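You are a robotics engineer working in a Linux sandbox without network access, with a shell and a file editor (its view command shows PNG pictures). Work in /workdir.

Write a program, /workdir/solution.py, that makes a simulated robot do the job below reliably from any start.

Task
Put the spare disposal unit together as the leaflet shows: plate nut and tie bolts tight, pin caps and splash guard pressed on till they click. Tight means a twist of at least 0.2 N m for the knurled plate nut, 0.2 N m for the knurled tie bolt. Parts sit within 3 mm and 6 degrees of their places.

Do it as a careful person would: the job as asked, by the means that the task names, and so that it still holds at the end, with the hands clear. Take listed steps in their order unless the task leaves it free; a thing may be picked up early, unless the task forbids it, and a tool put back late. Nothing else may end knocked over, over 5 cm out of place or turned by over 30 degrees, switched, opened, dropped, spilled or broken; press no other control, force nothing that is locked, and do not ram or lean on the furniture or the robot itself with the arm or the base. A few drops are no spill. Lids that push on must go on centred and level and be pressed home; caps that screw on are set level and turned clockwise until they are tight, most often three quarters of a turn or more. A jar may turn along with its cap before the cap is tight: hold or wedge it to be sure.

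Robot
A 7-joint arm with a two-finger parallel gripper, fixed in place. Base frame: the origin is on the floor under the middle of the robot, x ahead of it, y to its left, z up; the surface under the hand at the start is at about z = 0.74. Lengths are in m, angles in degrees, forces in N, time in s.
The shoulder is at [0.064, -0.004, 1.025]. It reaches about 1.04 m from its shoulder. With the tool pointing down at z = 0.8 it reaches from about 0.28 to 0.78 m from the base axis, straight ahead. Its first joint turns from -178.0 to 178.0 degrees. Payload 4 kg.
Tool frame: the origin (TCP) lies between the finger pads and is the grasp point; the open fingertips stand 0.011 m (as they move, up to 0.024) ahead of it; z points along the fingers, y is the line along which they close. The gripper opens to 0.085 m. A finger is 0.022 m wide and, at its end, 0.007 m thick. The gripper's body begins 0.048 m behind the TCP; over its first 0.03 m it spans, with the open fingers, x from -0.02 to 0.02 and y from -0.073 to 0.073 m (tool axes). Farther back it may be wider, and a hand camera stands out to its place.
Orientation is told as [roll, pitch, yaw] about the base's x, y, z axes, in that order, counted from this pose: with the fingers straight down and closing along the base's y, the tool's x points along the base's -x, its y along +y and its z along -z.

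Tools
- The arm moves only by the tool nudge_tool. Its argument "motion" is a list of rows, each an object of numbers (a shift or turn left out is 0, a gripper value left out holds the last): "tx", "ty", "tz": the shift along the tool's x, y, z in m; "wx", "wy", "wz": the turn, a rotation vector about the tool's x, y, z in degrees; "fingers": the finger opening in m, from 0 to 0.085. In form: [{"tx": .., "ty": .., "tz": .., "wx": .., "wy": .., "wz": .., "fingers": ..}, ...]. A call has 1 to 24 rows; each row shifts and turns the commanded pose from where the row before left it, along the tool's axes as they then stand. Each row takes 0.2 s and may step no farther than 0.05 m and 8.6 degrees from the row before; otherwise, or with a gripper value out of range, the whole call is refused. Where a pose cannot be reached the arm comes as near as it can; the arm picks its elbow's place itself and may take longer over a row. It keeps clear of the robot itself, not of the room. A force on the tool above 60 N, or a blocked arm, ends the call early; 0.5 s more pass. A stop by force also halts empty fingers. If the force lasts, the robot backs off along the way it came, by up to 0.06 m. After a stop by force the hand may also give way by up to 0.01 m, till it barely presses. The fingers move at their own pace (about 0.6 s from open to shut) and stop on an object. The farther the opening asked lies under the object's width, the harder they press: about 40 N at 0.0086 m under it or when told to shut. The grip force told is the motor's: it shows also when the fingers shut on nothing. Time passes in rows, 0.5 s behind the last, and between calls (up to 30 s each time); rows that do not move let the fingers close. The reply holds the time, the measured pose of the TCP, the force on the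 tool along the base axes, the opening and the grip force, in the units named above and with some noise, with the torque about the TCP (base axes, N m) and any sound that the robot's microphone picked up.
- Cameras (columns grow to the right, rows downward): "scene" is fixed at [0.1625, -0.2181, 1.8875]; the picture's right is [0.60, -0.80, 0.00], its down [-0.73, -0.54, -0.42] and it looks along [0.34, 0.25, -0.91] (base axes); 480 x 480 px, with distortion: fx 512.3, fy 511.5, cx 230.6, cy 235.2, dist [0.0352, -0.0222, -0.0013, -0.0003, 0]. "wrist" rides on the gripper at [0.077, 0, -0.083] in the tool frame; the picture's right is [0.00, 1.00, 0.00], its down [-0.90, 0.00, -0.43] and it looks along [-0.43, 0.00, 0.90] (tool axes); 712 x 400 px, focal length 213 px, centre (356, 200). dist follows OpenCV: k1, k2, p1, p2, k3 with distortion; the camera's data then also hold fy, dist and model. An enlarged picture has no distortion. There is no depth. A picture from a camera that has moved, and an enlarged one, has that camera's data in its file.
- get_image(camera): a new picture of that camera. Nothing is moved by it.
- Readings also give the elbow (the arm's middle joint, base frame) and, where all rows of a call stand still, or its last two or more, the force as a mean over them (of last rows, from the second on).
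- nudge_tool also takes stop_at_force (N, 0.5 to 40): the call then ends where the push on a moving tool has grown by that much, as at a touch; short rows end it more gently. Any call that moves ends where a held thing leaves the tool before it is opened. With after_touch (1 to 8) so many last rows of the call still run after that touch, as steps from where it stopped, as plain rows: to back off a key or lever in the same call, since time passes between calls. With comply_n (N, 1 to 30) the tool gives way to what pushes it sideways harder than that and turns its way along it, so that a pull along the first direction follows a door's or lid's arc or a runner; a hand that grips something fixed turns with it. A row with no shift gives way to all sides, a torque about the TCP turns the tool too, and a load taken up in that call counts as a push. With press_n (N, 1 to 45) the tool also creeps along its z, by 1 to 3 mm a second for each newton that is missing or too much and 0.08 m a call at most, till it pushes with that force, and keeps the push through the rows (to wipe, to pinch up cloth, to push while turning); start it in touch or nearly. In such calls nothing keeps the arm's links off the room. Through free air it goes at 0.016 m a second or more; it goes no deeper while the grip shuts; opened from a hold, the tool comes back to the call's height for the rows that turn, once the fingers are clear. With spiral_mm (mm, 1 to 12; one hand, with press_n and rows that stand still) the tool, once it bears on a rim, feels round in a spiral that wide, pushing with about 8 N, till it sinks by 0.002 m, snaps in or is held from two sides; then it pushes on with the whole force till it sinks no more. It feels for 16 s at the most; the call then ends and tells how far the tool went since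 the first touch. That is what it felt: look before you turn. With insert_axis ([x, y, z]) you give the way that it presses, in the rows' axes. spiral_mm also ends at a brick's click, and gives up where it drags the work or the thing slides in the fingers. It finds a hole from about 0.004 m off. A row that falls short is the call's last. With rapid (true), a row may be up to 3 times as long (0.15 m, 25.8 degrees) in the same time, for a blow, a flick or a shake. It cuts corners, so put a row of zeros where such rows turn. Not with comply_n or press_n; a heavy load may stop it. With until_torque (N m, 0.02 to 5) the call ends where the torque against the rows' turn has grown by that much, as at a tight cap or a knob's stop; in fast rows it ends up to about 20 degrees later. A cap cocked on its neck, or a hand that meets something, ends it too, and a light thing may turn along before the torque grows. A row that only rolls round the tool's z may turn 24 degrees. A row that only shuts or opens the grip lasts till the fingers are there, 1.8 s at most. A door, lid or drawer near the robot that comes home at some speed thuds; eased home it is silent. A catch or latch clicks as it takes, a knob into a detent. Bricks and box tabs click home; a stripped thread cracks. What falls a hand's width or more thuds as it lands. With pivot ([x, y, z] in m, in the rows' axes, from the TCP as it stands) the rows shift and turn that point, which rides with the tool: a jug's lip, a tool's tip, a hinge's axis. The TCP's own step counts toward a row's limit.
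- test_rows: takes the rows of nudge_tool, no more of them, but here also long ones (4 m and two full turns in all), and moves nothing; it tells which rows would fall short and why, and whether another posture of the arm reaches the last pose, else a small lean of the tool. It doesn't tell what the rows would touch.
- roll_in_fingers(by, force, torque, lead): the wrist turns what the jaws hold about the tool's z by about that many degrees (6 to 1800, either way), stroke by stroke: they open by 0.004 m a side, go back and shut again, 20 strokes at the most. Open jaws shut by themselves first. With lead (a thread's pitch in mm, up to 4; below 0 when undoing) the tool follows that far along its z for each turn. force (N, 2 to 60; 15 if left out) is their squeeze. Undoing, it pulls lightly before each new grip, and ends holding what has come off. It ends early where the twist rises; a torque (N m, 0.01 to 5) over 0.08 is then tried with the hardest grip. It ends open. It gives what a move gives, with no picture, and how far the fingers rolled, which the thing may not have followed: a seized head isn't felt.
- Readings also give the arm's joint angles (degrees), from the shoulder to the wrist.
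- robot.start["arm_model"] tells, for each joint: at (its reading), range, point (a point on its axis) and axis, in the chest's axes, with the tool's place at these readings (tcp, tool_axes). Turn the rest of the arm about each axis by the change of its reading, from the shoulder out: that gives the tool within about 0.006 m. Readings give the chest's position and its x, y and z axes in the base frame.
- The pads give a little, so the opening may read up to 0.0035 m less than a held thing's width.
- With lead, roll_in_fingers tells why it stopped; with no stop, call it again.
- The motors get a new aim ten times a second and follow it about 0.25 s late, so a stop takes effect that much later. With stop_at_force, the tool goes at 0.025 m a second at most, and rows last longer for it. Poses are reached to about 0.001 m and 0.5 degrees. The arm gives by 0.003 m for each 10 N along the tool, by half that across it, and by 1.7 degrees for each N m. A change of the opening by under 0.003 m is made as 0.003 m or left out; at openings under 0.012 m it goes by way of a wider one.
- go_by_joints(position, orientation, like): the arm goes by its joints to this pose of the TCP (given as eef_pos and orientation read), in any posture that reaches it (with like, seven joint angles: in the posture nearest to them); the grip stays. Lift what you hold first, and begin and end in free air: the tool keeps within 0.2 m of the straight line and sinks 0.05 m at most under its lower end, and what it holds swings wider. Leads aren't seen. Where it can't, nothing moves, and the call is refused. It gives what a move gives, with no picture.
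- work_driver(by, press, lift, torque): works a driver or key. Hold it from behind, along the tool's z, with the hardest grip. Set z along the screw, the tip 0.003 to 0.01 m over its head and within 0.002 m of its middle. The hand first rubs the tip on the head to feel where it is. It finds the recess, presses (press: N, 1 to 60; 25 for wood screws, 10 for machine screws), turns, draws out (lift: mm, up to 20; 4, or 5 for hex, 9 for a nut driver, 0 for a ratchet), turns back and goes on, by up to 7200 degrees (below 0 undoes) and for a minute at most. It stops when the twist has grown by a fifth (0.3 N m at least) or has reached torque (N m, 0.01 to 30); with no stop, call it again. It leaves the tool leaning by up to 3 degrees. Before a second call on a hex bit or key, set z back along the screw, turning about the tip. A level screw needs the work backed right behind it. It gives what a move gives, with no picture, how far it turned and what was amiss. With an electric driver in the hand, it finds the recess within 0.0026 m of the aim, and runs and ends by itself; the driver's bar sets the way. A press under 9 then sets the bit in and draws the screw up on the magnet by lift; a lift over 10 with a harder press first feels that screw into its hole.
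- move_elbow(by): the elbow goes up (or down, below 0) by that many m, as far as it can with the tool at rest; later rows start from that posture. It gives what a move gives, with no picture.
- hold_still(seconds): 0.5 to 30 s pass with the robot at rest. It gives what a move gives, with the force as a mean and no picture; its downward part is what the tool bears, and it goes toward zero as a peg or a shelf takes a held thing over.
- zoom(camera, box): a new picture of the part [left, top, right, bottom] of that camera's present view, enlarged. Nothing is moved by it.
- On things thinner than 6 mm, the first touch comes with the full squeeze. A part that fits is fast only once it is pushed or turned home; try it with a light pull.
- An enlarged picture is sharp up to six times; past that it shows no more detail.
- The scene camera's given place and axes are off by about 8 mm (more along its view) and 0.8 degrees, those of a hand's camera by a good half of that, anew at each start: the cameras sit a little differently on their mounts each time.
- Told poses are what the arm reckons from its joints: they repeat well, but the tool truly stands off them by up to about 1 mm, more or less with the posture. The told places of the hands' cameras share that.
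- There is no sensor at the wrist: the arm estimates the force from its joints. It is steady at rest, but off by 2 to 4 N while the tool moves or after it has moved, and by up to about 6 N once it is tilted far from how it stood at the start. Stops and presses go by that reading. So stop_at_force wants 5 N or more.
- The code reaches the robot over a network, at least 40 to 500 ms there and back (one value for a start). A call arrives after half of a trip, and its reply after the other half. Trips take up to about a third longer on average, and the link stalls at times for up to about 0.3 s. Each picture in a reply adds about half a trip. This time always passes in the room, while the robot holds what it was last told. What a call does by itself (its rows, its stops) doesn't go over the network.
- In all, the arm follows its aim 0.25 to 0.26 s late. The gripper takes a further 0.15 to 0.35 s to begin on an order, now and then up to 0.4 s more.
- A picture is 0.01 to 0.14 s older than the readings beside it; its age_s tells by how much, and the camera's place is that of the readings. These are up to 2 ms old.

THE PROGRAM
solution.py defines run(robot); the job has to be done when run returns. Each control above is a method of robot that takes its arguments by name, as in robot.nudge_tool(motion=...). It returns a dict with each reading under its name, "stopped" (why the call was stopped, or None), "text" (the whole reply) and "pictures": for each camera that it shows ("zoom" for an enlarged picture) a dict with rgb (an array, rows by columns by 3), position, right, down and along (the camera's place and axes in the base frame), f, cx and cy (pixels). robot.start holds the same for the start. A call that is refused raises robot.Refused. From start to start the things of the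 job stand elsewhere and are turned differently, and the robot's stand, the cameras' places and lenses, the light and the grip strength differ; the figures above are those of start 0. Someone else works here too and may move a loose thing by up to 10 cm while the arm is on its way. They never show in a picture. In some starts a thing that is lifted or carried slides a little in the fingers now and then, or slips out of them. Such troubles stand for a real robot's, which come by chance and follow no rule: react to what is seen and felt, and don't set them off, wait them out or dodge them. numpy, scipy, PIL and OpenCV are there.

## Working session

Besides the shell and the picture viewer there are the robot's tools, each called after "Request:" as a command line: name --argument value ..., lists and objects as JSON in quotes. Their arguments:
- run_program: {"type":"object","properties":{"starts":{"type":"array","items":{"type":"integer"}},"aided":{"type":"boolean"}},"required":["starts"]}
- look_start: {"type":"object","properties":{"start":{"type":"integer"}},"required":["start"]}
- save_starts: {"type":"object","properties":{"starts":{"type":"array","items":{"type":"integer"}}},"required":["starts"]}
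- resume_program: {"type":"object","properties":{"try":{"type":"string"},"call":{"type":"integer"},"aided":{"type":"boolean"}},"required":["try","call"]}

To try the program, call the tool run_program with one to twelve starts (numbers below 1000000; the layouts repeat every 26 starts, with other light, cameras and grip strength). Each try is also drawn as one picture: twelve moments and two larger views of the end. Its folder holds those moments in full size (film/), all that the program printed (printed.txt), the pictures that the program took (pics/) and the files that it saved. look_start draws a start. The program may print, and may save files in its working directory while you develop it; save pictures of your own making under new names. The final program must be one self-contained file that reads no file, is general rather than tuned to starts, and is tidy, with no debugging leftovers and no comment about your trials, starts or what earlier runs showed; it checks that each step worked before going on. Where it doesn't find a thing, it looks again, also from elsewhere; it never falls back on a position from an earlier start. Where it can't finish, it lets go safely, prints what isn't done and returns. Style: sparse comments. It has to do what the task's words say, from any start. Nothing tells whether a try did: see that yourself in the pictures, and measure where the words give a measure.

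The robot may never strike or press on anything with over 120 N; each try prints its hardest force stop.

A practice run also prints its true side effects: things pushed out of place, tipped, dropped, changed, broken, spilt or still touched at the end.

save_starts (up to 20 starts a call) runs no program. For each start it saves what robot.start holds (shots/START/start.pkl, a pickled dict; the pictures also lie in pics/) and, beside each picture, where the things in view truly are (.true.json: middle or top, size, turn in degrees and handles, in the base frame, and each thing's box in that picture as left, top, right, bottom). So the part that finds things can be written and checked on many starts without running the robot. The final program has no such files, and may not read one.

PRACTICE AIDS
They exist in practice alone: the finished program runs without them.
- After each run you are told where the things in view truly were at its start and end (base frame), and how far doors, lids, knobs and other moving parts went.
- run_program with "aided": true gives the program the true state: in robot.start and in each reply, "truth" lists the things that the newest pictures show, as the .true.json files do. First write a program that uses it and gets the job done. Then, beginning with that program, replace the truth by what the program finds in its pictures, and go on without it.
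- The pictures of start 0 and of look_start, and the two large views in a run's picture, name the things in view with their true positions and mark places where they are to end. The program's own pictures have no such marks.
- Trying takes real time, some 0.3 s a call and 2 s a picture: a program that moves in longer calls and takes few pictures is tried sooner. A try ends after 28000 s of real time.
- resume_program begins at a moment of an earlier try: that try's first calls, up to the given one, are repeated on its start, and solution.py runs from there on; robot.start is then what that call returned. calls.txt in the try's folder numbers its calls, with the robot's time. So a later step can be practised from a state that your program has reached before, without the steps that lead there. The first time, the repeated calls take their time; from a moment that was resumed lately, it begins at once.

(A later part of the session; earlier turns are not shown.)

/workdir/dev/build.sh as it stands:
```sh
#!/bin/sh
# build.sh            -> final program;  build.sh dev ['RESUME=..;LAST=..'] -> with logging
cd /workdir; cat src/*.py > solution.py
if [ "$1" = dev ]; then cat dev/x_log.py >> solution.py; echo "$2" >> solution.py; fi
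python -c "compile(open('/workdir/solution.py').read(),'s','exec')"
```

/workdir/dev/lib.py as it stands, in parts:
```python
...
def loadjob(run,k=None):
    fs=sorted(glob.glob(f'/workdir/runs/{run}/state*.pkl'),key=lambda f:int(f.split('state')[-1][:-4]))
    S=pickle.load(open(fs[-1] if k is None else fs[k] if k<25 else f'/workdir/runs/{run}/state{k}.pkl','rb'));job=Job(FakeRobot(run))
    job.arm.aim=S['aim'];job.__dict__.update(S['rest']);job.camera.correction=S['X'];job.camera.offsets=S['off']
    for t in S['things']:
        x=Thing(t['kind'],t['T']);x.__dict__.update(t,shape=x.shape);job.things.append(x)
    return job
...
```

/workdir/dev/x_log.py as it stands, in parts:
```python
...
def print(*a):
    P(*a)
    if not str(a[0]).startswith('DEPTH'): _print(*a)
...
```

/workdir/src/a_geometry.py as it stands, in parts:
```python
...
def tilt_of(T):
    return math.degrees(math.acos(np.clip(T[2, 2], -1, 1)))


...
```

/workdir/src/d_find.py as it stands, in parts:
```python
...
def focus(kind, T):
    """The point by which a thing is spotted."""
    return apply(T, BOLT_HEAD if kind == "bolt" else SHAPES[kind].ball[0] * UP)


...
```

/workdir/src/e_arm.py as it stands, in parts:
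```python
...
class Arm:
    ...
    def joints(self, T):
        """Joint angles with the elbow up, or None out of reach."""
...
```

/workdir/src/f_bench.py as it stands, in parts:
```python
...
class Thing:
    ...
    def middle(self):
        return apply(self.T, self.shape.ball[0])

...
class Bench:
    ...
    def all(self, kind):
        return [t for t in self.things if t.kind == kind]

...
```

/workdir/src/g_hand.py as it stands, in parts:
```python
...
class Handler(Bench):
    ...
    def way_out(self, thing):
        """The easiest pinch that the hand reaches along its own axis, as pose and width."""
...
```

```bash
cd /workdir; cat src/h_job.py; cat dev/x_log.py; cat dev/lib.py
```

```text
# ---------------------------------------------------------------- the job

TWIST, LEAST_TWIST = 0.35, 0.24
TRIES = 10


class Job(Handler):
    def site(self, kind, place):
        part = PARTS[kind]
        return Site(self.the(part.base), (*place[:2], part.seat), part.entry, part.release)

    def occupant(self, kind, site):
        return next((t for t in self.all(kind) if t.on_unit and apart(t.T, seat_of(site)) < 25), None)

    def sits(self, thing, site, height=0.0):
        """Looks whether a part sits squarely, no more than that high over its seat."""
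        self.inspect(thing, aligned(seat_of(site), thing), site.entry)
        seat = aligned(seat_of(site), thing)
        return thing.T[2, 3] - seat[2, 3] < height + 2.2 and gap(seat, thing.T)[1] < 4.5 and apart(seat, thing.T) < 3

    def put_on(self, thing, site):
        arm = self.arm
        if thing.kind == "bolt":
            ears = [Site(self.the("hopper"), (*hole[:2], -15), 69, site.entry + 9) for hole in HOLES]
            ear = min(ears, key=lambda e: apart(seat_of(e), seat_of(site)))
            self.fetch(thing, ear._replace(release=site.release))
            self.insert(ear)
            self.check_grasp()
        else:
            self.fetch(thing, site)
        self.insert(site)
        if thing.kind == "cap":
            start = arm.aim
            self.push(thing, raised(start, -22), 1.5, 28)
            arm.move(raised(start, arm.tool[2, 3] - start[2, 3]), 6)
        thing.on_unit = True
        self.release()
        return thing

    def push(self, thing, goal, stride, force):
        clicks = self.arm.clicks
        self.arm.feel(self.arm.line(goal, stride), force)
        thing.clicked = thing.kind in CLICKING and self.arm.clicks > clicks

    def press(self, thing, seat, force):
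        """Pushes a part down with the fingertips, on its high side if it is a ring."""
        part, arm = PARTS[thing.kind], self.arm
        radius, opening = part.push
        top = part.grips[0].top + finger_tip(opening)
        rise = max(0, thing.T[2, 3] - seat[2, 3]) + 15
        poses = [seat @ pose(polar(radius, side, top), rotz(side + flip) @ DOWN)
                 for side in ((90,) if thing.kind == "lug" else range(0, 360, 15)) for flip in (-90, 90)]
        goal = self.easiest(poses, rise, opening, thing, lambda T: (T[:2, 3] - seat[:2, 3]) @ thing.T[:2, 2])
        self.travel(raised(goal, rise), opening)
        self.push(thing, raised(goal, -0.7 * force), 2, force)
        print("DEPTH press", thing.kind, (arm.tool[:3, 3] - goal[:3, 3]).round(2))
        # Fingers that the push has splayed spring back, which stops a move as a lost load would.
        with contextlib.suppress(Trouble):
            arm.move(raised(goal, 8), 10)
        arm.move(raised(goal, rise), 10)
        self.lift(20)

    def installed(self, thing, site):
        if thing.clicked:
            thing.T = aligned(seat_of(site), thing)
            return True
        return self.sits(thing, site, site.release if thing.kind in PITCH else 0) and thing.kind not in CLICKING

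    def install(self, kind, place):
        part, site = PARTS[kind], self.site(kind, place)
        thing = self.occupant(kind, site) or self.put_on(self.loose(kind, seat_of(site)), site)
        forces = [32, 38, 40] if kind in CLICKING else [10, 15] if part.push else []
        while not self.installed(thing, site):
            if not forces or apart(thing.T, seat_of(site)) > 4:
                thing.on_unit = False
                raise Trouble("it does not sit in its place")
            self.press(thing, aligned(seat_of(site), thing), forces.pop(0))

    def screw_down(self, pitch):
        """Turns what is between the fingers till it is tight, and tells the twist that it reached."""
        arm, twists = self.arm, [0.0]
        for _ in range(7):
            stopped = arm.call("roll_in_fingers", by=1800, torque=TWIST, lead=pitch)["stopped"]
            arm.aim = arm.tool
            if stopped and "torque asked for" in stopped:
                return TWIST
            if stopped:
                twists.append(max(map(float, re.findall(r"([\d.]+) N m", stopped)), default=0.0))
            if len(twists) > 2:
                break
        return max(twists)

    def tighten(self, kind, place):
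        arm, grip, site = self.arm, PARTS[kind].grips[0], self.site(kind, place)
        if not self.occupant(kind, site):
            self.install(kind, place)
        thing, seat = self.occupant(kind, site), seat_of(site)
        thing.T = raised(seat, thing.T[2, 3] - seat[2, 3])
        goal = self.easiest(takes(thing, grip, [0]), 18, grip.width + 12, thing, lambda T: abs(arm.joints(T)[6]) / 100)
        self.travel(raised(goal, 18), grip.width + 10)
        arm.lower(goal, 5)
        twist = self.screw_down(PITCH[kind])
        arm.grip(grip.width + 12)
        self.lift(35)
        if not self.sits(thing, site) or twist < LEAST_TWIST:
            # Where the thread has not taken, the part is put in anew.
            thing.on_unit = thing.T[2, 3] - seat[2, 3] < site.release - 1
            raise Trouble("it did not come tight")

    def carry_out(self, action, kind, place):
        for attempt in range(TRIES):
            try:
                if attempt:
                    self.recover()
                return action(self, kind, place)
            except Trouble as trouble:
                self.mishaps.append(self.arm.tool)
                if attempt == TRIES - 1 or isinstance(trouble, Hopeless):
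                    raise

    def withdraw(self):
        for _ in range(2):
            with contextlib.suppress(Trouble):
                if self.held:
                    self.recover()
        with contextlib.suppress(Trouble):
            if self.held:
                self.arm.lower(raised(self.arm.aim, TABLE - self.arm.aim[2, 3]), 5)
                self.release()
            self.lift(max(0, TABLE + 330 - self.arm.aim[2, 3]))


AXIS = [np.zeros(3)]
PINS = [polar(PIN_RADIUS, side) for side in (0, 180)]
HOLES = [polar(EAR_RADIUS, ear) for ear in EARS]
LEAFLET = [
    (Job.install, "seal", AXIS), (Job.install, "plate", AXIS), (Job.install, "nut", AXIS), (Job.tighten, "nut", AXIS),
    (Job.install, "lug", PINS), (Job.install, "cap", PINS), (Job.install, "ring", AXIS),
    (Job.install, "gasket", AXIS), (Job.install, "hopper", AXIS), (Job.install, "bolt", HOLES),
    (Job.tighten, "bolt", HOLES + HOLES[:2]), (Job.install, "mount", AXIS), (Job.install, "guard", AXIS),
]
STEPS = [(action, kind, place) for action, kind, places in LEAFLET for place in places]


def run(robot):
    job, left = Job(robot), list(STEPS)
    try:
        job.survey()
        while left:
            job.carry_out(*left[0])
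            left.pop(0)
        print("The disposal unit is put together.")
    except Trouble as trouble:
        undone = dict.fromkeys("%s the %s" % (action.__name__, PARTS[kind].name) for action, kind, _ in left)
        print("Stopped, as %s. Not done: %s." % (trouble, ", ".join(undone)))
    job.withdraw()


# ================= development logging (not part of the final program)
import pickle,time,sys,traceback,os
np.set_printoptions(precision=2,suppress=True,linewidth=200)
_out=open('out.txt','w');_n=[0];_truth=[[]];_t0=time.time()
_print=print
def P(*a): _print(*a,file=_out,flush=True)
def print(*a):
    P(*a)
    if not str(a[0]).startswith('DEPTH'): _print(*a)
def fmt(T): return f"{np.round(T[:3,3],2)} tilt {tilt_of(T):.1f} yaw {bearing(T[:,0]):.1f}"
class Spy:
    def __init__(s,r): s.r=r;s.start=r.start;s.Refused=r.Refused
    def __getattr__(s,name):
        def f(**a):
            try: r=getattr(s.r,name)(**a)
            except s.r.Refused as e: P('   REFUSED',name,e);raise
            _n[0]+=1
            if r.get('truth'): _truth[0]=r['truth']
            if name not in('zoom','get_image'):
                m=a.pop('motion',None);a=a if name!='go_by_joints' else {}
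                o=(f"{len(m)} rows"+(f" f={m[0]['fingers']*1000:.1f}" if 'fingers' in m[0] else '') if m else name)
                extra=[l for l in r['text'].split('\n') if l.split(':')[0] not in('clock','eef_pos','orientation','force','torque','grip_width','gripper_force','joint angles','elbow','chest position','chest axes','mean force','truth',"joints allow a turn about the tool's z of") and l.strip()]
                P(f"   #{_n[0]} t={r['clock']:.0f} {o} {a or ''} -> {np.round(1000*np.array(r['eef_pos']),1)} F{r['force']} w={r['grip_width']*1000:.1f}/{r['gripper_force']:.0f} j3={r['joint angles'][2]:.0f} j7={r['joint angles'][6]:.0f}",'| '.join(extra).replace(": the force on the tool changed by as much as was asked; the commanded pose now lies on the row's line, as far along as the tool got",' (force)')[:400],'STOP' if r['stopped'] else '',r.get('heard') or '')
            return r
        return f
def _draw(v,sh,T):
    im=v.rgb.copy();Pn,uv,n=v.outline(sh,T)
    if len(Pn):
        d,w=v.match(uv,n,3)
        for p,ok in zip(uv,(abs(d)<1.5)&(w>.4)):
            cv2.circle(im,tuple(int(x) for x in np.round(p*8)),8,(0,255,0) if ok else (255,0,255),-1,cv2.LINE_AA,3)
    return im
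def _err(kind,shape,R):
    if kind not in PARTS: return ''
    Q=apply(R,shape.points);m=apply(R,(shape.points.min(0)+shape.points.max(0))/2)
    E=[m-1000*np.array(t['centre']) for t in _truth[0] if PARTS[kind].name in t['name']]
    return f"err={np.round(min(E,key=np.linalg.norm),1)}" if E else ''
_fit=fit;_fits=[]
def fit(views,shape,T,*a,**k):
    R=_fit(views,shape,T,*a,**k)
    st=[f.name for f in traceback.extract_stack()]
    if 'take_stock' not in st and 'calibrate' not in st and 'detect' not in st and 'true_up' not in st and ('recognise' not in st or st[-2]=='_recog'):
        kind=next((k for k,s in SHAPES.items() if s is shape),'?');v=views[-1]
        who=[s for s in st if s not in('fit','settle','wrapped','<listcomp>','<genexpr>','<lambda>')][-1]
        ag=shown(v,shape,R)
        A=v.tool[:3,:3]
        P(f" fit#{_n[0]} {who} {kind} {fmt(R)} d={R[:3,3]-T[:3,3]} tool d={(R[:3,3]-T[:3,3])@A} r={rotvec(R[:3,:3]@T[:3,:3].T)@A} ag={ag:.2f} n={len(v.outline(shape,R)[0])}",_err(kind,shape,R))
        im=_draw(v,shape,R);cv2.putText(im,f"{_n[0]} {who} {kind} {ag:.2f}",(5,20),0,.7,(255,255,0),2)
        cv2.imwrite(f"f{_n[0]:03d}_{kind}{'b'*bool(_fits and _fits[-1]['n']==_n[0])}.jpg",im[...,::-1])
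        if _fits and _fits[-1]['n']==_n[0]: return R
        _fits.append(dict(png=cv2.imencode('.png',v.rgb)[1],n=_n[0],who=who,kind=kind,T0=T,T=R,camera=v.camera,tool=v.tool,f=v.f,centre=v.centre,screens=[(next((k for k,s in SHAPES.items() if s is x[0]),'fingers'),x[1]) for x in v.screens],opening=_job[0].arm.opening,truth=_truth[0]))
    return R
_job=[None]
_rec=Bench.recognise;_la=Bench.look_at;_lastview=[0]
def _look_at(self,*a,**k): _lastview[0]=_la(self,*a,**k);return _lastview[0]
def confirm(self,thing):
    _job[0]=self;r=_rec(self,thing);fit([_lastview[0]],thing.shape,thing.T,[0]*6,(2,));P(f'   sure {r:.2f}');return r
Bench.look_at=_look_at;Bench.recognise=confirm
def _wrap(cls,name,after=None):
    if not hasattr(cls,name): return
    f=getattr(cls,name)
    def wrapped(self,*a,**k):
        _job[0]=self;t=time.time()
        if not after: P(f"== {name}",*[getattr(x,'kind',x) for x in a if isinstance(x,(str,Thing,int,float))],f'(call {_n[0]}, real {time.time()-_t0:.0f})')
        try: r=f(self,*a,**k)
        except Trouble as e: P(' TROUBLE in',name,e);raise
        if after: after(self,r,time.time()-t,*a)
        return r
    wrapped.__name__=name;setattr(cls,name,wrapped)
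def _plan(self,r,t,thing,*a):
    if thing not in self.things: return
    if r is None: return P(f' plan {thing.kind} None {t:.1f}s')
    a,b=thing.T@inv(r.grasp),r.seat@inv(r.grasp)
    P(f' plan {thing.kind} {fmt(thing.T)} pick lean {180-tilt_of(a):.0f} q={self.arm.joints(a).round()} place lean {180-tilt_of(b):.0f} q={np.round(self.arm.joints(b) if self.arm.joints(b) is not None else 0)} {t:.1f}s')
def _stock(self,r,t,*a):
    new=[x for x in self.things if not hasattr(x,'told')]
    for x in new: x.told=1
    P(f' stock {t:.1f}s',*[f"{x.kind}{np.round(x.middle).astype(int)}" for x in new],'missing',self.missing())
_wrap(Job,'plan',_plan);_wrap(Bench,'take_stock',_stock)
_wrap(Bench,'calibrate',lambda s,r,t,*a:P(' calib',s.camera.correction[:3,3],rotvec(s.camera.correction[:3,:3]),fmt(s.the('motor').T)))
for _m in('install','tighten','search','set_down','regrasp','draw_out','press','recover'): _wrap(Job,_m)
STEPS[:]=[(getattr(Job,a.__name__),k,p) for a,k,p in STEPS]
_inst=Job.carry_out;_step=[0]
def _lag(name):
    f=getattr(Arm,name)
    def g(self,goal,*a,**k):
        r=f(self,goal,*a,**k)
        if traceback.extract_stack()[-2].name=='insert': P('    lag',name,self.tool[:3,3]-goal[:3,3],rotvec(self.tool[:3,:3]@goal[:3,:3].T))
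        return r
    setattr(Arm,name,g)
_lag('move');_lag('lower')
def _state(job): return dict(things=[dict(t.__dict__,shape=None) for t in job.things],X=job.camera.correction,off=job.camera.offsets,aim=job.arm.aim,step=_step[0],n=_n[0],rest={k:v for k,v in job.__dict__.items() if k not in('arm','camera','scene','things','held','target')})
def _install(self,*a,**k):
    pickle.dump(_state(self),open(f'state{_n[0]}.pkl','wb'))
    if _step[0]>=LAST: raise SystemExit
    r=_inst(self,*a,**k);_step[0]+=1
    P(' truth',[(np.round(1000*np.array(t['centre'])).tolist(),t.get('turn_deg',t.get('yaw'))) for t in _truth[0] if PARTS[a[1]].name in t['name']])
    return r
Job.carry_out=_install
RESUME=None;LAST=99
_run=run
def run(robot):
    spy=Spy(robot)
    if RESUME:
        d=os.path.dirname(RESUME);S=pickle.load(open(RESUME,'rb'));now=robot.start
        spy.start=dict(pickle.load(open(d+'/start.pkl','rb')));_n[0]=S['n'];_step[0]=S['step']
        def survey(job):
            job.arm.call('hold_still',seconds=0.5);job.arm.aim=S['aim'];job.__dict__.update(S['rest']);job.camera.correction=S['X'];job.camera.offsets=S['off']
            for t in S['things']:
                x=Thing(t['kind'],t['T']);x.__dict__.update(t,shape=x.shape);job.things.append(x)
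        Job.survey=survey;del STEPS[:S['step']]
    pickle.dump(dict(spy.start),open('start.pkl','wb'))
    try: _run(spy)
    except SystemExit: pass
    except Exception: P(traceback.format_exc());_print(traceback.format_exc()[-100:])
    pickle.dump(_fits,open('fits.pkl','wb'))
    P('END real',time.time()-_t0,'cpu',time.process_time())
import glob,json,sys,pickle,os
for _f in sorted(glob.glob('/workdir/src/*.py')): exec(compile(open(_f).read(),_f,'exec'))
np.set_printoptions(precision=2,suppress=True,linewidth=170)
def loadpic(f):
    p=json.load(open(f[:-4]+'.json'));p['rgb']=cv2.imread(f)[...,::-1].copy();return p
def draw(v,items,scale=1):
    im=cv2.resize(v.rgb,None,fx=scale,fy=scale,interpolation=cv2.INTER_CUBIC)
    for sh,T in items:
        P,uv,n=v.outline(sh,T)
        if not len(P): continue
        d,w=v.match(uv,n,3)
        for p,ok in zip(uv,(abs(d)<1.5)&(w>.4)):
            cv2.circle(im,tuple(int(x) for x in np.round(((p+.5)*scale-.5)*8)),9,(0,255,0) if ok else (255,0,255),-1,cv2.LINE_AA,3)
    return im
def sheet(ims,cols,out='/tmp/a.png',scale=1):
    h=max(i.shape[0] for i in ims);w=max(i.shape[1] for i in ims)
    M=np.zeros((h*((len(ims)+cols-1)//cols),w*cols,3),np.uint8)
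    for k,i in enumerate(ims): M[k//cols*h:k//cols*h+i.shape[0],k%cols*w:k%cols*w+i.shape[1]]=i
    if scale!=1: M=cv2.resize(M,None,fx=scale,fy=scale,interpolation=cv2.INTER_AREA)
    cv2.imwrite(out,M[...,::-1])
def loadfits(run):
    out=[]
    for d in sorted(glob.glob('/workdir/runs/'+run)):
        if os.path.exists(d+'/fits.pkl'):
            for f in pickle.load(open(d+'/fits.pkl','rb')): f['run']=d.split('/')[-1];out.append(f)
    return out
def fitview(f):
    C=f['camera']
    rgb=cv2.imdecode(f['png'],1) if 'png' in f else cv2.imread(f"/workdir/runs/{f['run']}/pics/{f['n']-f.get('off',0):03d}_zoom.png")[...,::-1].copy()
    return View(dict(rgb=rgb,f=f['f'],cx=f['centre'][0]+.5,cy=f['centre'][1]+.5,position=C[:3,3]/1000,right=C[:3,0],down=C[:3,1],along=C[:3,2]),tool=f['tool'],
      screens=[(finger_shape(f['opening']),T,.6) if k=='fingers' else (SHAPES[k],T,.4) for k,T in f['screens']])
class FakeRobot:
    class Refused(Exception): pass
    def __init__(s,run): s.start=pickle.load(open(f'/workdir/runs/{run}/start.pkl','rb'))
def loadjob(run,k=None):
    fs=sorted(glob.glob(f'/workdir/runs/{run}/state*.pkl'),key=lambda f:int(f.split('state')[-1][:-4]))
    S=pickle.load(open(fs[-1] if k is None else fs[k] if k<25 else f'/workdir/runs/{run}/state{k}.pkl','rb'));job=Job(FakeRobot(run))
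    job.arm.aim=S['aim'];job.__dict__.update(S['rest']);job.camera.correction=S['X'];job.camera.offsets=S['off']
    for t in S['things']:
        x=Thing(t['kind'],t['T']);x.__dict__.update(t,shape=x.shape);job.things.append(x)
    return job
def loaddrops(pat='017*'):
    out=[]
    for f in sorted(glob.glob(f'/workdir/runs/{pat}/drops.pkl')):
        for e in pickle.load(open(f,'rb')): e['run']=f.split('/')[-2][9:];e['c']=1000*np.array(e['truth']['centre']);out.append(e)
    return out
def dropview(p):
    v=fitview(dict(p,screens=[('fingers',p['tool'])]+p['screens']));return v
```

```bash
cd /workdir/dev; cat > /tmp/t6.py <<'EOF'
from lib import *
import time
job=loadjob('020_start6',0)
job.air=None
print([(t.kind,np.round(t.middle)) for t in job.things])
th=min(job.all('bolt'),key=lambda t:np.linalg.norm(t.middle[:2]-[388,-95]))
print(th.T, tilt_of(th.T), focus('bolt',th.T))
t=time.time();w=job.way_out(th);print(w,time.time()-t)
if w: print(180-tilt_of(w[0]),job.arm.joints(w[0]))
EOF
PYTHONPATH=. python /tmp/t6.py; grep -n "bolt" ../runs/020_start6/out.txt | grep -v "fit#" | head -40
```

```text
17: stock 18.3s motor[589  88 802] missing ['hopper', 'block', 'guard', 'gasket', 'ring', 'mount', 'plate', 'bolt', 'nut', 'seal', 'cap', 'lug']
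28: stock 7.7s gasket[627 334 755] rack[627 334 746] missing ['hopper', 'block', 'guard', 'ring', 'mount', 'plate', 'bolt', 'nut', 'seal', 'cap', 'lug']
29: stock 296.6s leaflet[822 351 870] hopper[ 624 -166  783] block[425 -94 760] guard[ 719 -327  748] ring[517 518 758] mount[ 448 -352  744] plate[445 375 751] bolt[ 429 -231  748] bolt[388 -93 748] bolt[435  64 748] nut[685 219 750] seal[484 254 744] cap[536 209 746] cap[631 511 746] lug[364 441 745] lug[425 527 745] missing []
481:== install bolt (call 345, real 1123)
482: plan bolt None 0.1s
483:== regrasp bolt (call 345, real 1123)
489: plan bolt [410.83 101.29 742.59] tilt 82.6 yaw -57.5 pick lean 23 q=[ -6.  44.   0. 106. -24.  47. 148.] place lean 60 q=[ 30.  53.   0. 118.  63.  64.   9.] 0.2s
515:DEPTH bolt [-0.5  -1.42 -0.91]
520: plan bolt [424.77 -93.87 745.66] tilt 0.5 yaw -83.5 pick lean 0 q=[-15.  26.   0. 116.  -1.  38.   7.] place lean 0 q=[ 3. 38.  0. 71.  0. 71. 12.] 1.6s
547:DEPTH bolt [ 0.48 -0.5  48.78]
561:DEPTH bolt [-0.01  1.38  0.72]
573:DEPTH bolt [-0.08 -0.22  0.24]
579:== install bolt (call 408, real 1242)
580: plan bolt None 0.0s
581:== regrasp bolt (call 408, real 1242)
588: plan bolt None 0.1s
589: plan bolt None 0.1s
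590: plan bolt None 0.1s
591: plan bolt None 1.0s
592: plan bolt None 1.0s
593:== draw_out bolt (call 414, real 1261)
600:== install bolt (call 416, real 1267)
601: plan bolt [ 469.13 -213.04  742.58] tilt 82.6 yaw -155.5 pick lean 23 q=[-53.  39.   0. 121. -58.  26. 132.] place lean 60 q=[45. 53.  0. 75. 58. 83. 50.] 0.3s
629:DEPTH bolt [ 0.45  0.29 -1.21]
641:DEPTH bolt [0.13 0.01 0.58]
647:== install bolt (call 445, real 1322)
648:== search bolt (call 445, real 1322)
656: plan bolt None 0.1s
657:== regrasp bolt (call 452, real 1342)
662: plan bolt None 0.0s
663: plan bolt None 0.0s
664: plan bolt None 0.0s
665: plan bolt None 0.6s
666: plan bolt None 0.8s
667:== draw_out bolt (call 456, real 1353)
674:== install bolt (call 458, real 1358)
675:== search bolt (call 458, real 1358)
698: plan bolt None 0.0s
699:== regrasp bolt (call 475, real 1404)
704: plan bolt None 0.0sTraceback (most recent call last):
  File "/tmp/t6.py", line 1, in <module>
    from lib import *
  File "/workdir/dev/lib.py", line 2, in <module>
    for _f in sorted(glob.glob('/workdir/src/*.py')): exec(compile(open(_f).read(),_f,'exec'))
                                                      ~~~~^^^^^^^^^^^^^^^^^^^^^^^^^^^^^^^^^^^^
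  File "/workdir/src/a_geometry.py", line 9, in <module>
    import cv2
ModuleNotFoundError: No module named 'cv2'
```

```bash
cd /workdir/dev; cat t_surv.py; cat t_plan.py
```

```text
from lib import *
def views(run,job,n=7):
    V=[]
    for f in sorted(glob.glob(f'/workdir/runs/{run}/pics/0*_zoom.png'))[:n]:
        p=loadpic(f);p['position']=np.array(p['position'])+np.median(job.camera.offsets,axis=0)
        v=View(p,job.camera.correction);v.screens=[(finger_shape(85),v.told@inv(MOUNT),.6)];V.append(v)
    return V
def one(run):
    job=loadjob(run,0);V=views(run,job);tr=[t for f in loadfits(run) for t in f['truth']]+pickle.load(open(f'/workdir/runs/{run}/start.pkl','rb'))['truth']
    old=job.things;job.things=[t for t in old if t.kind in('motor','leaflet','gasket','rack')];out=[]
    for k in job.missing():
        C=np.array([t['centre'] for t in tr if (PARTS[k].name if k in PARTS else k) in t['name']])*1000
        ok=lambda T:np.linalg.norm(C-Thing(k,T).middle,axis=1).min()<(30 if k=='hopper' else 8)
        F=sorted([f for v in V for f in detect(job.screen(v),k)],key=lambda f:-f[0]);good=[];bad=[0]
        for s,T in F:
            if job.plausible(Thing(k,T)):
                if ok(T): good.append(s);job.things.append(Thing(k,T))
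                else: bad.append(s)
        out.append((k,(good+[0,0,0])[COUNTS.get(k,1)-1],max(bad)))
    return out
if __name__=='__main__':
    from multiprocessing import Pool
    cv2.setNumThreads(1)
    runs=[d.split('/')[-1] for d in sorted(glob.glob('/workdir/runs/'+sys.argv[1]))];print(*[r[9:] for r in runs])
    for col in zip(*Pool(2).map(one,runs)): print(col[0][0],*[f'{g:.2f}/{b:.2f}' for _,g,b in col])
"""Dry run of the job on a kinematic stand-in, with perfect sight."""
import lib
from lib import *
import time,traceback
from t_find import NAMES
lib.standing=lambda v,T:T; lib.tumbled=lambda *a:[]; lib.true_up=lambda v,k,T:T; lib.fit=lambda v,s,T,*a,**k:T; lib.scan=lambda v,s,P,*a,**k:P[0]; lib.shown=lib.evidence=lib.share_in_view=lambda *a:1.; lib.likeness=lib.colour_share=lambda *a:2.
class V:
    def __init__(s,T): s.tool=s.camera=T;s.screens=[0]
class Fake(FakeRobot):
    def __init__(s):
        super().__init__('012_start0');s.a=Arm(s);s.T=s.a.tool;s.w=85.;s.n=0;s.q=s.start['joint angles'];s.worst=99
    def rep(s,**k):
        s.n+=1;q=s.a.joints(s.T);s.q=s.q if q is None else q.tolist();s.worst=min(s.worst,s.a.room(s.T))
        return dict({'eef_pos':s.T[:3,3]/1000,'orientation':Rotation.from_matrix(s.T[:3,:3]@DOWN).as_euler('xyz',degrees=True),'grip_width':s.w/1000,'gripper_force':30,'joint angles':s.q,'stopped':None,'heard':'snap','force':[0,0,0]},**k)
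    def nudge_tool(s,motion,**k):
        assert 1<=len(motion)<=24
        for r in motion:
            s.T=s.T@pose([1000*r[x] for x in('tx','ty','tz')],rot([r[x] for x in('wx','wy','wz')]));s.w=1000*r.get('fingers',s.w/1000)
            if 'fingers' in r and traceback.extract_stack()[-4].name=='pick': s.w=sys._getframe(3).f_locals['width']
        return s.rep()
    def hold_still(s,**k): return s.rep()
    def go_by_joints(s,position,orientation,like):
        s.T=pose(1000*np.array(position),Rotation.from_euler('xyz',orientation,degrees=True).as_matrix()@DOWN);return s.rep()
    def roll_in_fingers(s,**k): return s.rep(stopped='torque asked for')
def world(n,rng,REAL):
    L=[]
    for f in glob.glob(f'/workdir/shots/{n}/pics/*.true.json'):
        j=json.load(open(f));L+=[t for t in (j if isinstance(j,list) else j['things']) if not any(t['centre']==u['centre'] for u in L)]
    by=lambda k:[t for t in L if NAMES.get(t['name'])==k]
    if n in(3,14,18): x,y,a={3:(625,0,-90),14:(398,405,-45),18:(336,548,-45)}[n];M=pose([x,y,TABLE],rotz(a))
    elif by('motor'): t=by('motor')[0];M=pose([1000*t['centre'][0],1000*t['centre'][1],TABLE],rotz(t['yaw']))@pose([-5,14,0])
    elif by('block'): t=by('block')[0];M=pose([1000*t['centre'][0],1000*t['centre'][1],TABLE],rotz(t['yaw']))@pose([-200,145,0])
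    else: return None
    W=[Thing('motor',M),Thing('block',pose([*(1000*np.array(by('block')[0]['centre'][:2])),TABLE],rotz(by('block')[0]['yaw'])) if by('block') else M@pose([200,-145,0])),Thing('leaflet',M@pose([-275,170,0]))]
    real=pickle.load(open('/workdir/dev/bolts.pkl','rb')).get(n) if REAL else None
    if real: W+=[Thing('bolt',T) for T in real]
    for k in PARTS:
        for t in by(k) if not(real and k=='bolt') else ():
            c=1000*np.array(t['centre'][:2])
            if k=='gasket': W+=[Thing('rack',pose([*c,TABLE],rotz(rng.uniform(0,180)))),Thing(k,pose([*c,TABLE+12]))];continue
            for i in range(30):
                a=rng.uniform(0,360) if k=='bolt' else t['yaw']
                T=rest(k,c+(polar(37,a)[:2] if k=='bolt' else polar(15,a+90)[:2] if k=='hopper' else 0),a,TILTS[k][0]);x=Thing(k,T)
                if min(o.clearance(np.c_[x.points,0*x.points[:,0]]) for o in W)>3: break
            W.append(x)
    for k in sorted(PARTS,key=lambda k:-SHAPES[k].ball[1]):
        while sum(t.kind==k for t in W)<COUNTS.get(k,1):
            x=Thing(k,rest(k,apply(M,[rng.uniform(-430,430),rng.uniform(-190,130),0])[:2],rng.uniform(0,360),TILTS[k][0]))
            if min(o.clearance(np.array([[*x.middle,x.shape.ball[1]]])) for o in W)>10 and np.linalg.norm(x.middle[:2])<850: W.append(x)
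    return W
def one(n):
    W=world(n%20,np.random.default_rng(n),n<20)
    if W is None: return f'{n} no data'
    r=Fake();job=Job(r);job.things=W;job.camera.look=lambda *a,**k:V(r.T);log=[]
    feet=np.vstack([t.points[t.points[:,2]<TABLE+30,:2] for t in W]);job.table=cv2.convexHull(feet.astype(np.float32));job.air=job.table;job.area=cv2.convexHull(np.vstack([feet,job.arm.shoulder[:2]]).astype(np.float32))
    lib.print=lambda *a:None;sd=job.set_down
    job.set_down=lambda R:(log.append('detour:'+job.held.kind),sd(R))
    ins=job.carry;job.carry=lambda s,e:(job.held.kind=='bolt' and log.append(f'{s.base.kind[0]}{180-tilt_of(e@inv(job.grasp)):.0f}/{job.clearance([e@inv(job.grasp)],33,job.held):.0f}'),ins(s,e))[1]
    def search(*a): raise Trouble('search')
    job.search=search;t0=time.time()
    for a,k,p in STEPS:
        t=time.time()
        try: a(job,k,p)
        except Trouble as e: log.append(f'FAIL {a.__name__} {k} {e} @{traceback.extract_tb(e.__traceback__)[-2].name} {np.round(job.lost.get(k,0))}');break
        if time.time()-t>3: log.append(f'{k}:{time.time()-t:.0f}s')
    return f'{n} calls {r.n} room {r.worst:.0f} cpu {time.time()-t0:.0f} '+' '.join(log)
if __name__=='__main__':
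    from multiprocessing import Pool
    cv2.setNumThreads(1)
    for r in Pool(2).imap(one,eval(sys.argv[1])): print(r,flush=True)
```

```bash
cd /workdir/dev; PYTHONPATH=.:$PYTHONPATH python /tmp/t6.py; time python t_plan.py 'range(20)'
```

```text
[('motor', array([561.,  96., 802.])), ('gasket', array([627., 334., 755.])), ('rack', array([627., 334., 746.])), ('leaflet', array([822., 351., 870.])), ('hopper', array([ 624., -166.,  783.])), ('block', array([425., -94., 760.])), ('guard', array([ 719., -327.,  748.])), ('ring', array([517., 518., 758.])), ('mount', array([ 448., -352.,  744.])), ('plate', array([445., 375., 751.])), ('bolt', array([ 429., -231.,  748.])), ('bolt', array([388., -93., 748.])), ('bolt', array([435.,  64., 748.])), ('nut', array([685., 219., 750.])), ('seal', array([484., 254., 744.])), ('cap', array([536., 209., 746.])), ('cap', array([631., 511., 746.])), ('lug', array([364., 441., 745.])), ('lug', array([425., 527., 745.]))]
[[  -0.02   -0.98   -0.19  396.27]
 [   0.13   -0.19    0.97 -136.49]
 [  -0.99   -0.      0.13  742.58]
 [   0.      0.      0.      1.  ]] 82.6000000006072 [380.8  -57.17 753.08]
(array([[  0.98,   0.19,   0.  , 380.89],
       [  0.19,  -0.98,   0.  , -57.65],
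       [  0.  ,   0.  ,  -1.  , 785.7 ],
       [  0.  ,   0.  ,   0.  ,   1.  ]]), np.float64(17.061630614689562)) 1.1055877208709717
0.0 [-10.15  30.25   0.   128.49  -0.    21.26  21.19]
0 calls 309 room 2 cpu 15 ring:3s gasket:4s h60/6 h60/3 h60/6
1 calls 313 room 0 cpu 16 gasket:5s h50/5 h60/8 h40/13
2 calls 347 room 0 cpu 16 detour:bolt h50/5 bolt:4s h50/4 detour:bolt h60/6
3 calls 343 room 1 cpu 17 gasket:4s detour:bolt h60/6 bolt:3s b60/12 h0/8 h60/3
4 calls 328 room 0 cpu 15 gasket:3s h50/4 h40/5 detour:bolt h60/3 bolt:3s
5 calls 346 room 1 cpu 19 gasket:4s detour:bolt h50/5 bolt:3s detour:bolt h50/5 h50/5
6 calls 208 room 5 cpu 19 gasket:5s h50/10 detour:bolt FAIL install bolt it had to be moved first @draw_out [ 575. -127.  748.]
7 calls 215 room 1 cpu 17 gasket:5s h50/5 h60/5 FAIL install bolt it lies where the hand cannot take it @draw_out [1015.  299.  748.]
8 calls 321 room 2 cpu 20 ring:3s gasket:5s detour:bolt h50/5 bolt:5s h40/5 h50/8
9 calls 308 room 0 cpu 15 gasket:5s h20/9 h60/3 h60/3
10 calls 366 room 0 cpu 19 gasket:5s b50/14 h0/13 b60/12 h0/11 detour:bolt h60/3 bolt:4s
11 calls 330 room 3 cpu 17 gasket:4s h60/4 detour:bolt h60/6 bolt:3s h60/3
12 calls 330 room 1 cpu 17 gasket:5s h60/4 h50/5 b60/10 h0/13
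13 calls 309 room 0 cpu 16 ring:3s gasket:5s h60/3 h50/9 h30/16
14 calls 329 room 3 cpu 18 ring:3s gasket:5s h60/3 h50/5 detour:bolt h60/3
15 calls 326 room 1 cpu 16 gasket:5s h60/7 h60/3 b60/10 h0/14
16 calls 345 room 2 cpu 22 gasket:5s b50/13 h0/8 detour:bolt h60/6 bolt:7s h60/6
17 calls 363 room 2 cpu 19 detour:lug gasket:5s b60/12 h0/13 detour:bolt h50/5 bolt:3s h60/3
18 calls 185 room 3 cpu 17 gasket:3s detour:bolt FAIL install bolt it had to be moved first @draw_out [505. 342. 748.]
19 calls 197 room 2 cpu 18 gasket:4s h40/6 FAIL install bolt it lies where the hand cannot take it @draw_out [298. 191. 750.]
real	2m55.814s
user	5m47.088s
sys	0m0.206s
```

```bash
cd /workdir/dev; time python t_surv.py '020*'
```

```text
1 10 11 13 3 4 44 45 5 6 7 8
hopper 0.75/0.28 0.82/0.37 0.79/0.34 0.82/0.33 0.86/0.33 0.87/0.00 0.91/0.35 0.92/0.38 0.81/0.36 0.85/0.30 0.79/0.33 0.83/0.33
block 0.71/0.47 0.85/0.41 0.87/0.43 0.81/0.39 0.81/0.47 0.85/0.57 0.87/0.45 0.94/0.47 0.86/0.53 0.92/0.51 0.76/0.46 0.79/0.60
guard 0.86/0.45 0.92/0.35 0.93/0.29 0.93/0.46 0.87/0.30 0.95/0.36 0.94/0.34 0.97/0.33 0.92/0.40 0.93/0.31 0.89/0.38 0.92/0.31
ring 0.78/0.41 0.76/0.43 0.87/0.43 0.83/0.40 0.76/0.41 0.82/0.44 0.82/0.42 0.00/0.50 0.88/0.42 0.83/0.51 0.79/0.48 0.83/0.49
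mount 0.84/0.34 0.93/0.54 0.96/0.40 0.94/0.09 0.91/0.48 0.88/0.52 0.91/0.51 0.86/0.57 0.96/0.60 0.94/0.30 0.89/0.51 0.90/0.48
plate 0.94/0.21 0.95/0.39 0.90/0.23 0.98/0.28 0.92/0.33 0.95/0.34 0.96/0.27 0.95/0.49 0.97/0.27 0.97/0.25 0.90/0.32 0.95/0.34
bolt 0.71/0.40 0.70/0.52 0.80/0.42 0.74/0.48 0.74/0.48 0.85/0.50 0.79/0.53 0.69/0.51 0.72/0.50 0.79/0.54 0.81/0.49 0.81/0.52
nut 0.82/0.37 0.88/0.48 0.82/0.40 0.83/0.45 0.86/0.44 0.92/0.47 0.82/0.54 0.87/0.42 0.79/0.42 0.83/0.40 0.89/0.43 0.85/0.44
seal 0.82/0.37 0.98/0.00 0.92/0.38 0.95/0.36 0.91/0.29 0.94/0.47 0.92/0.42 0.97/0.38 0.91/0.37 0.95/0.37 0.88/0.48 0.97/0.00
cap 0.96/0.00 0.76/0.00 0.96/0.00 0.94/0.00 0.96/0.00 0.84/0.00 0.97/0.00 0.83/0.00 0.64/0.00 0.91/0.00 0.89/0.00 0.80/0.00
lug 0.00/0.44 0.93/0.57 0.96/0.61 0.94/0.47 0.93/0.77 0.96/0.80 0.97/0.64 0.95/0.62 0.94/0.66 0.88/0.74 0.92/0.46 0.93/0.54
real	4m11.395s
user	8m14.906s
sys	0m1.775s
```

```bash
cd /workdir; dev/build.sh dev; cp -r src keep/src_021
```

```text
(no output)
```

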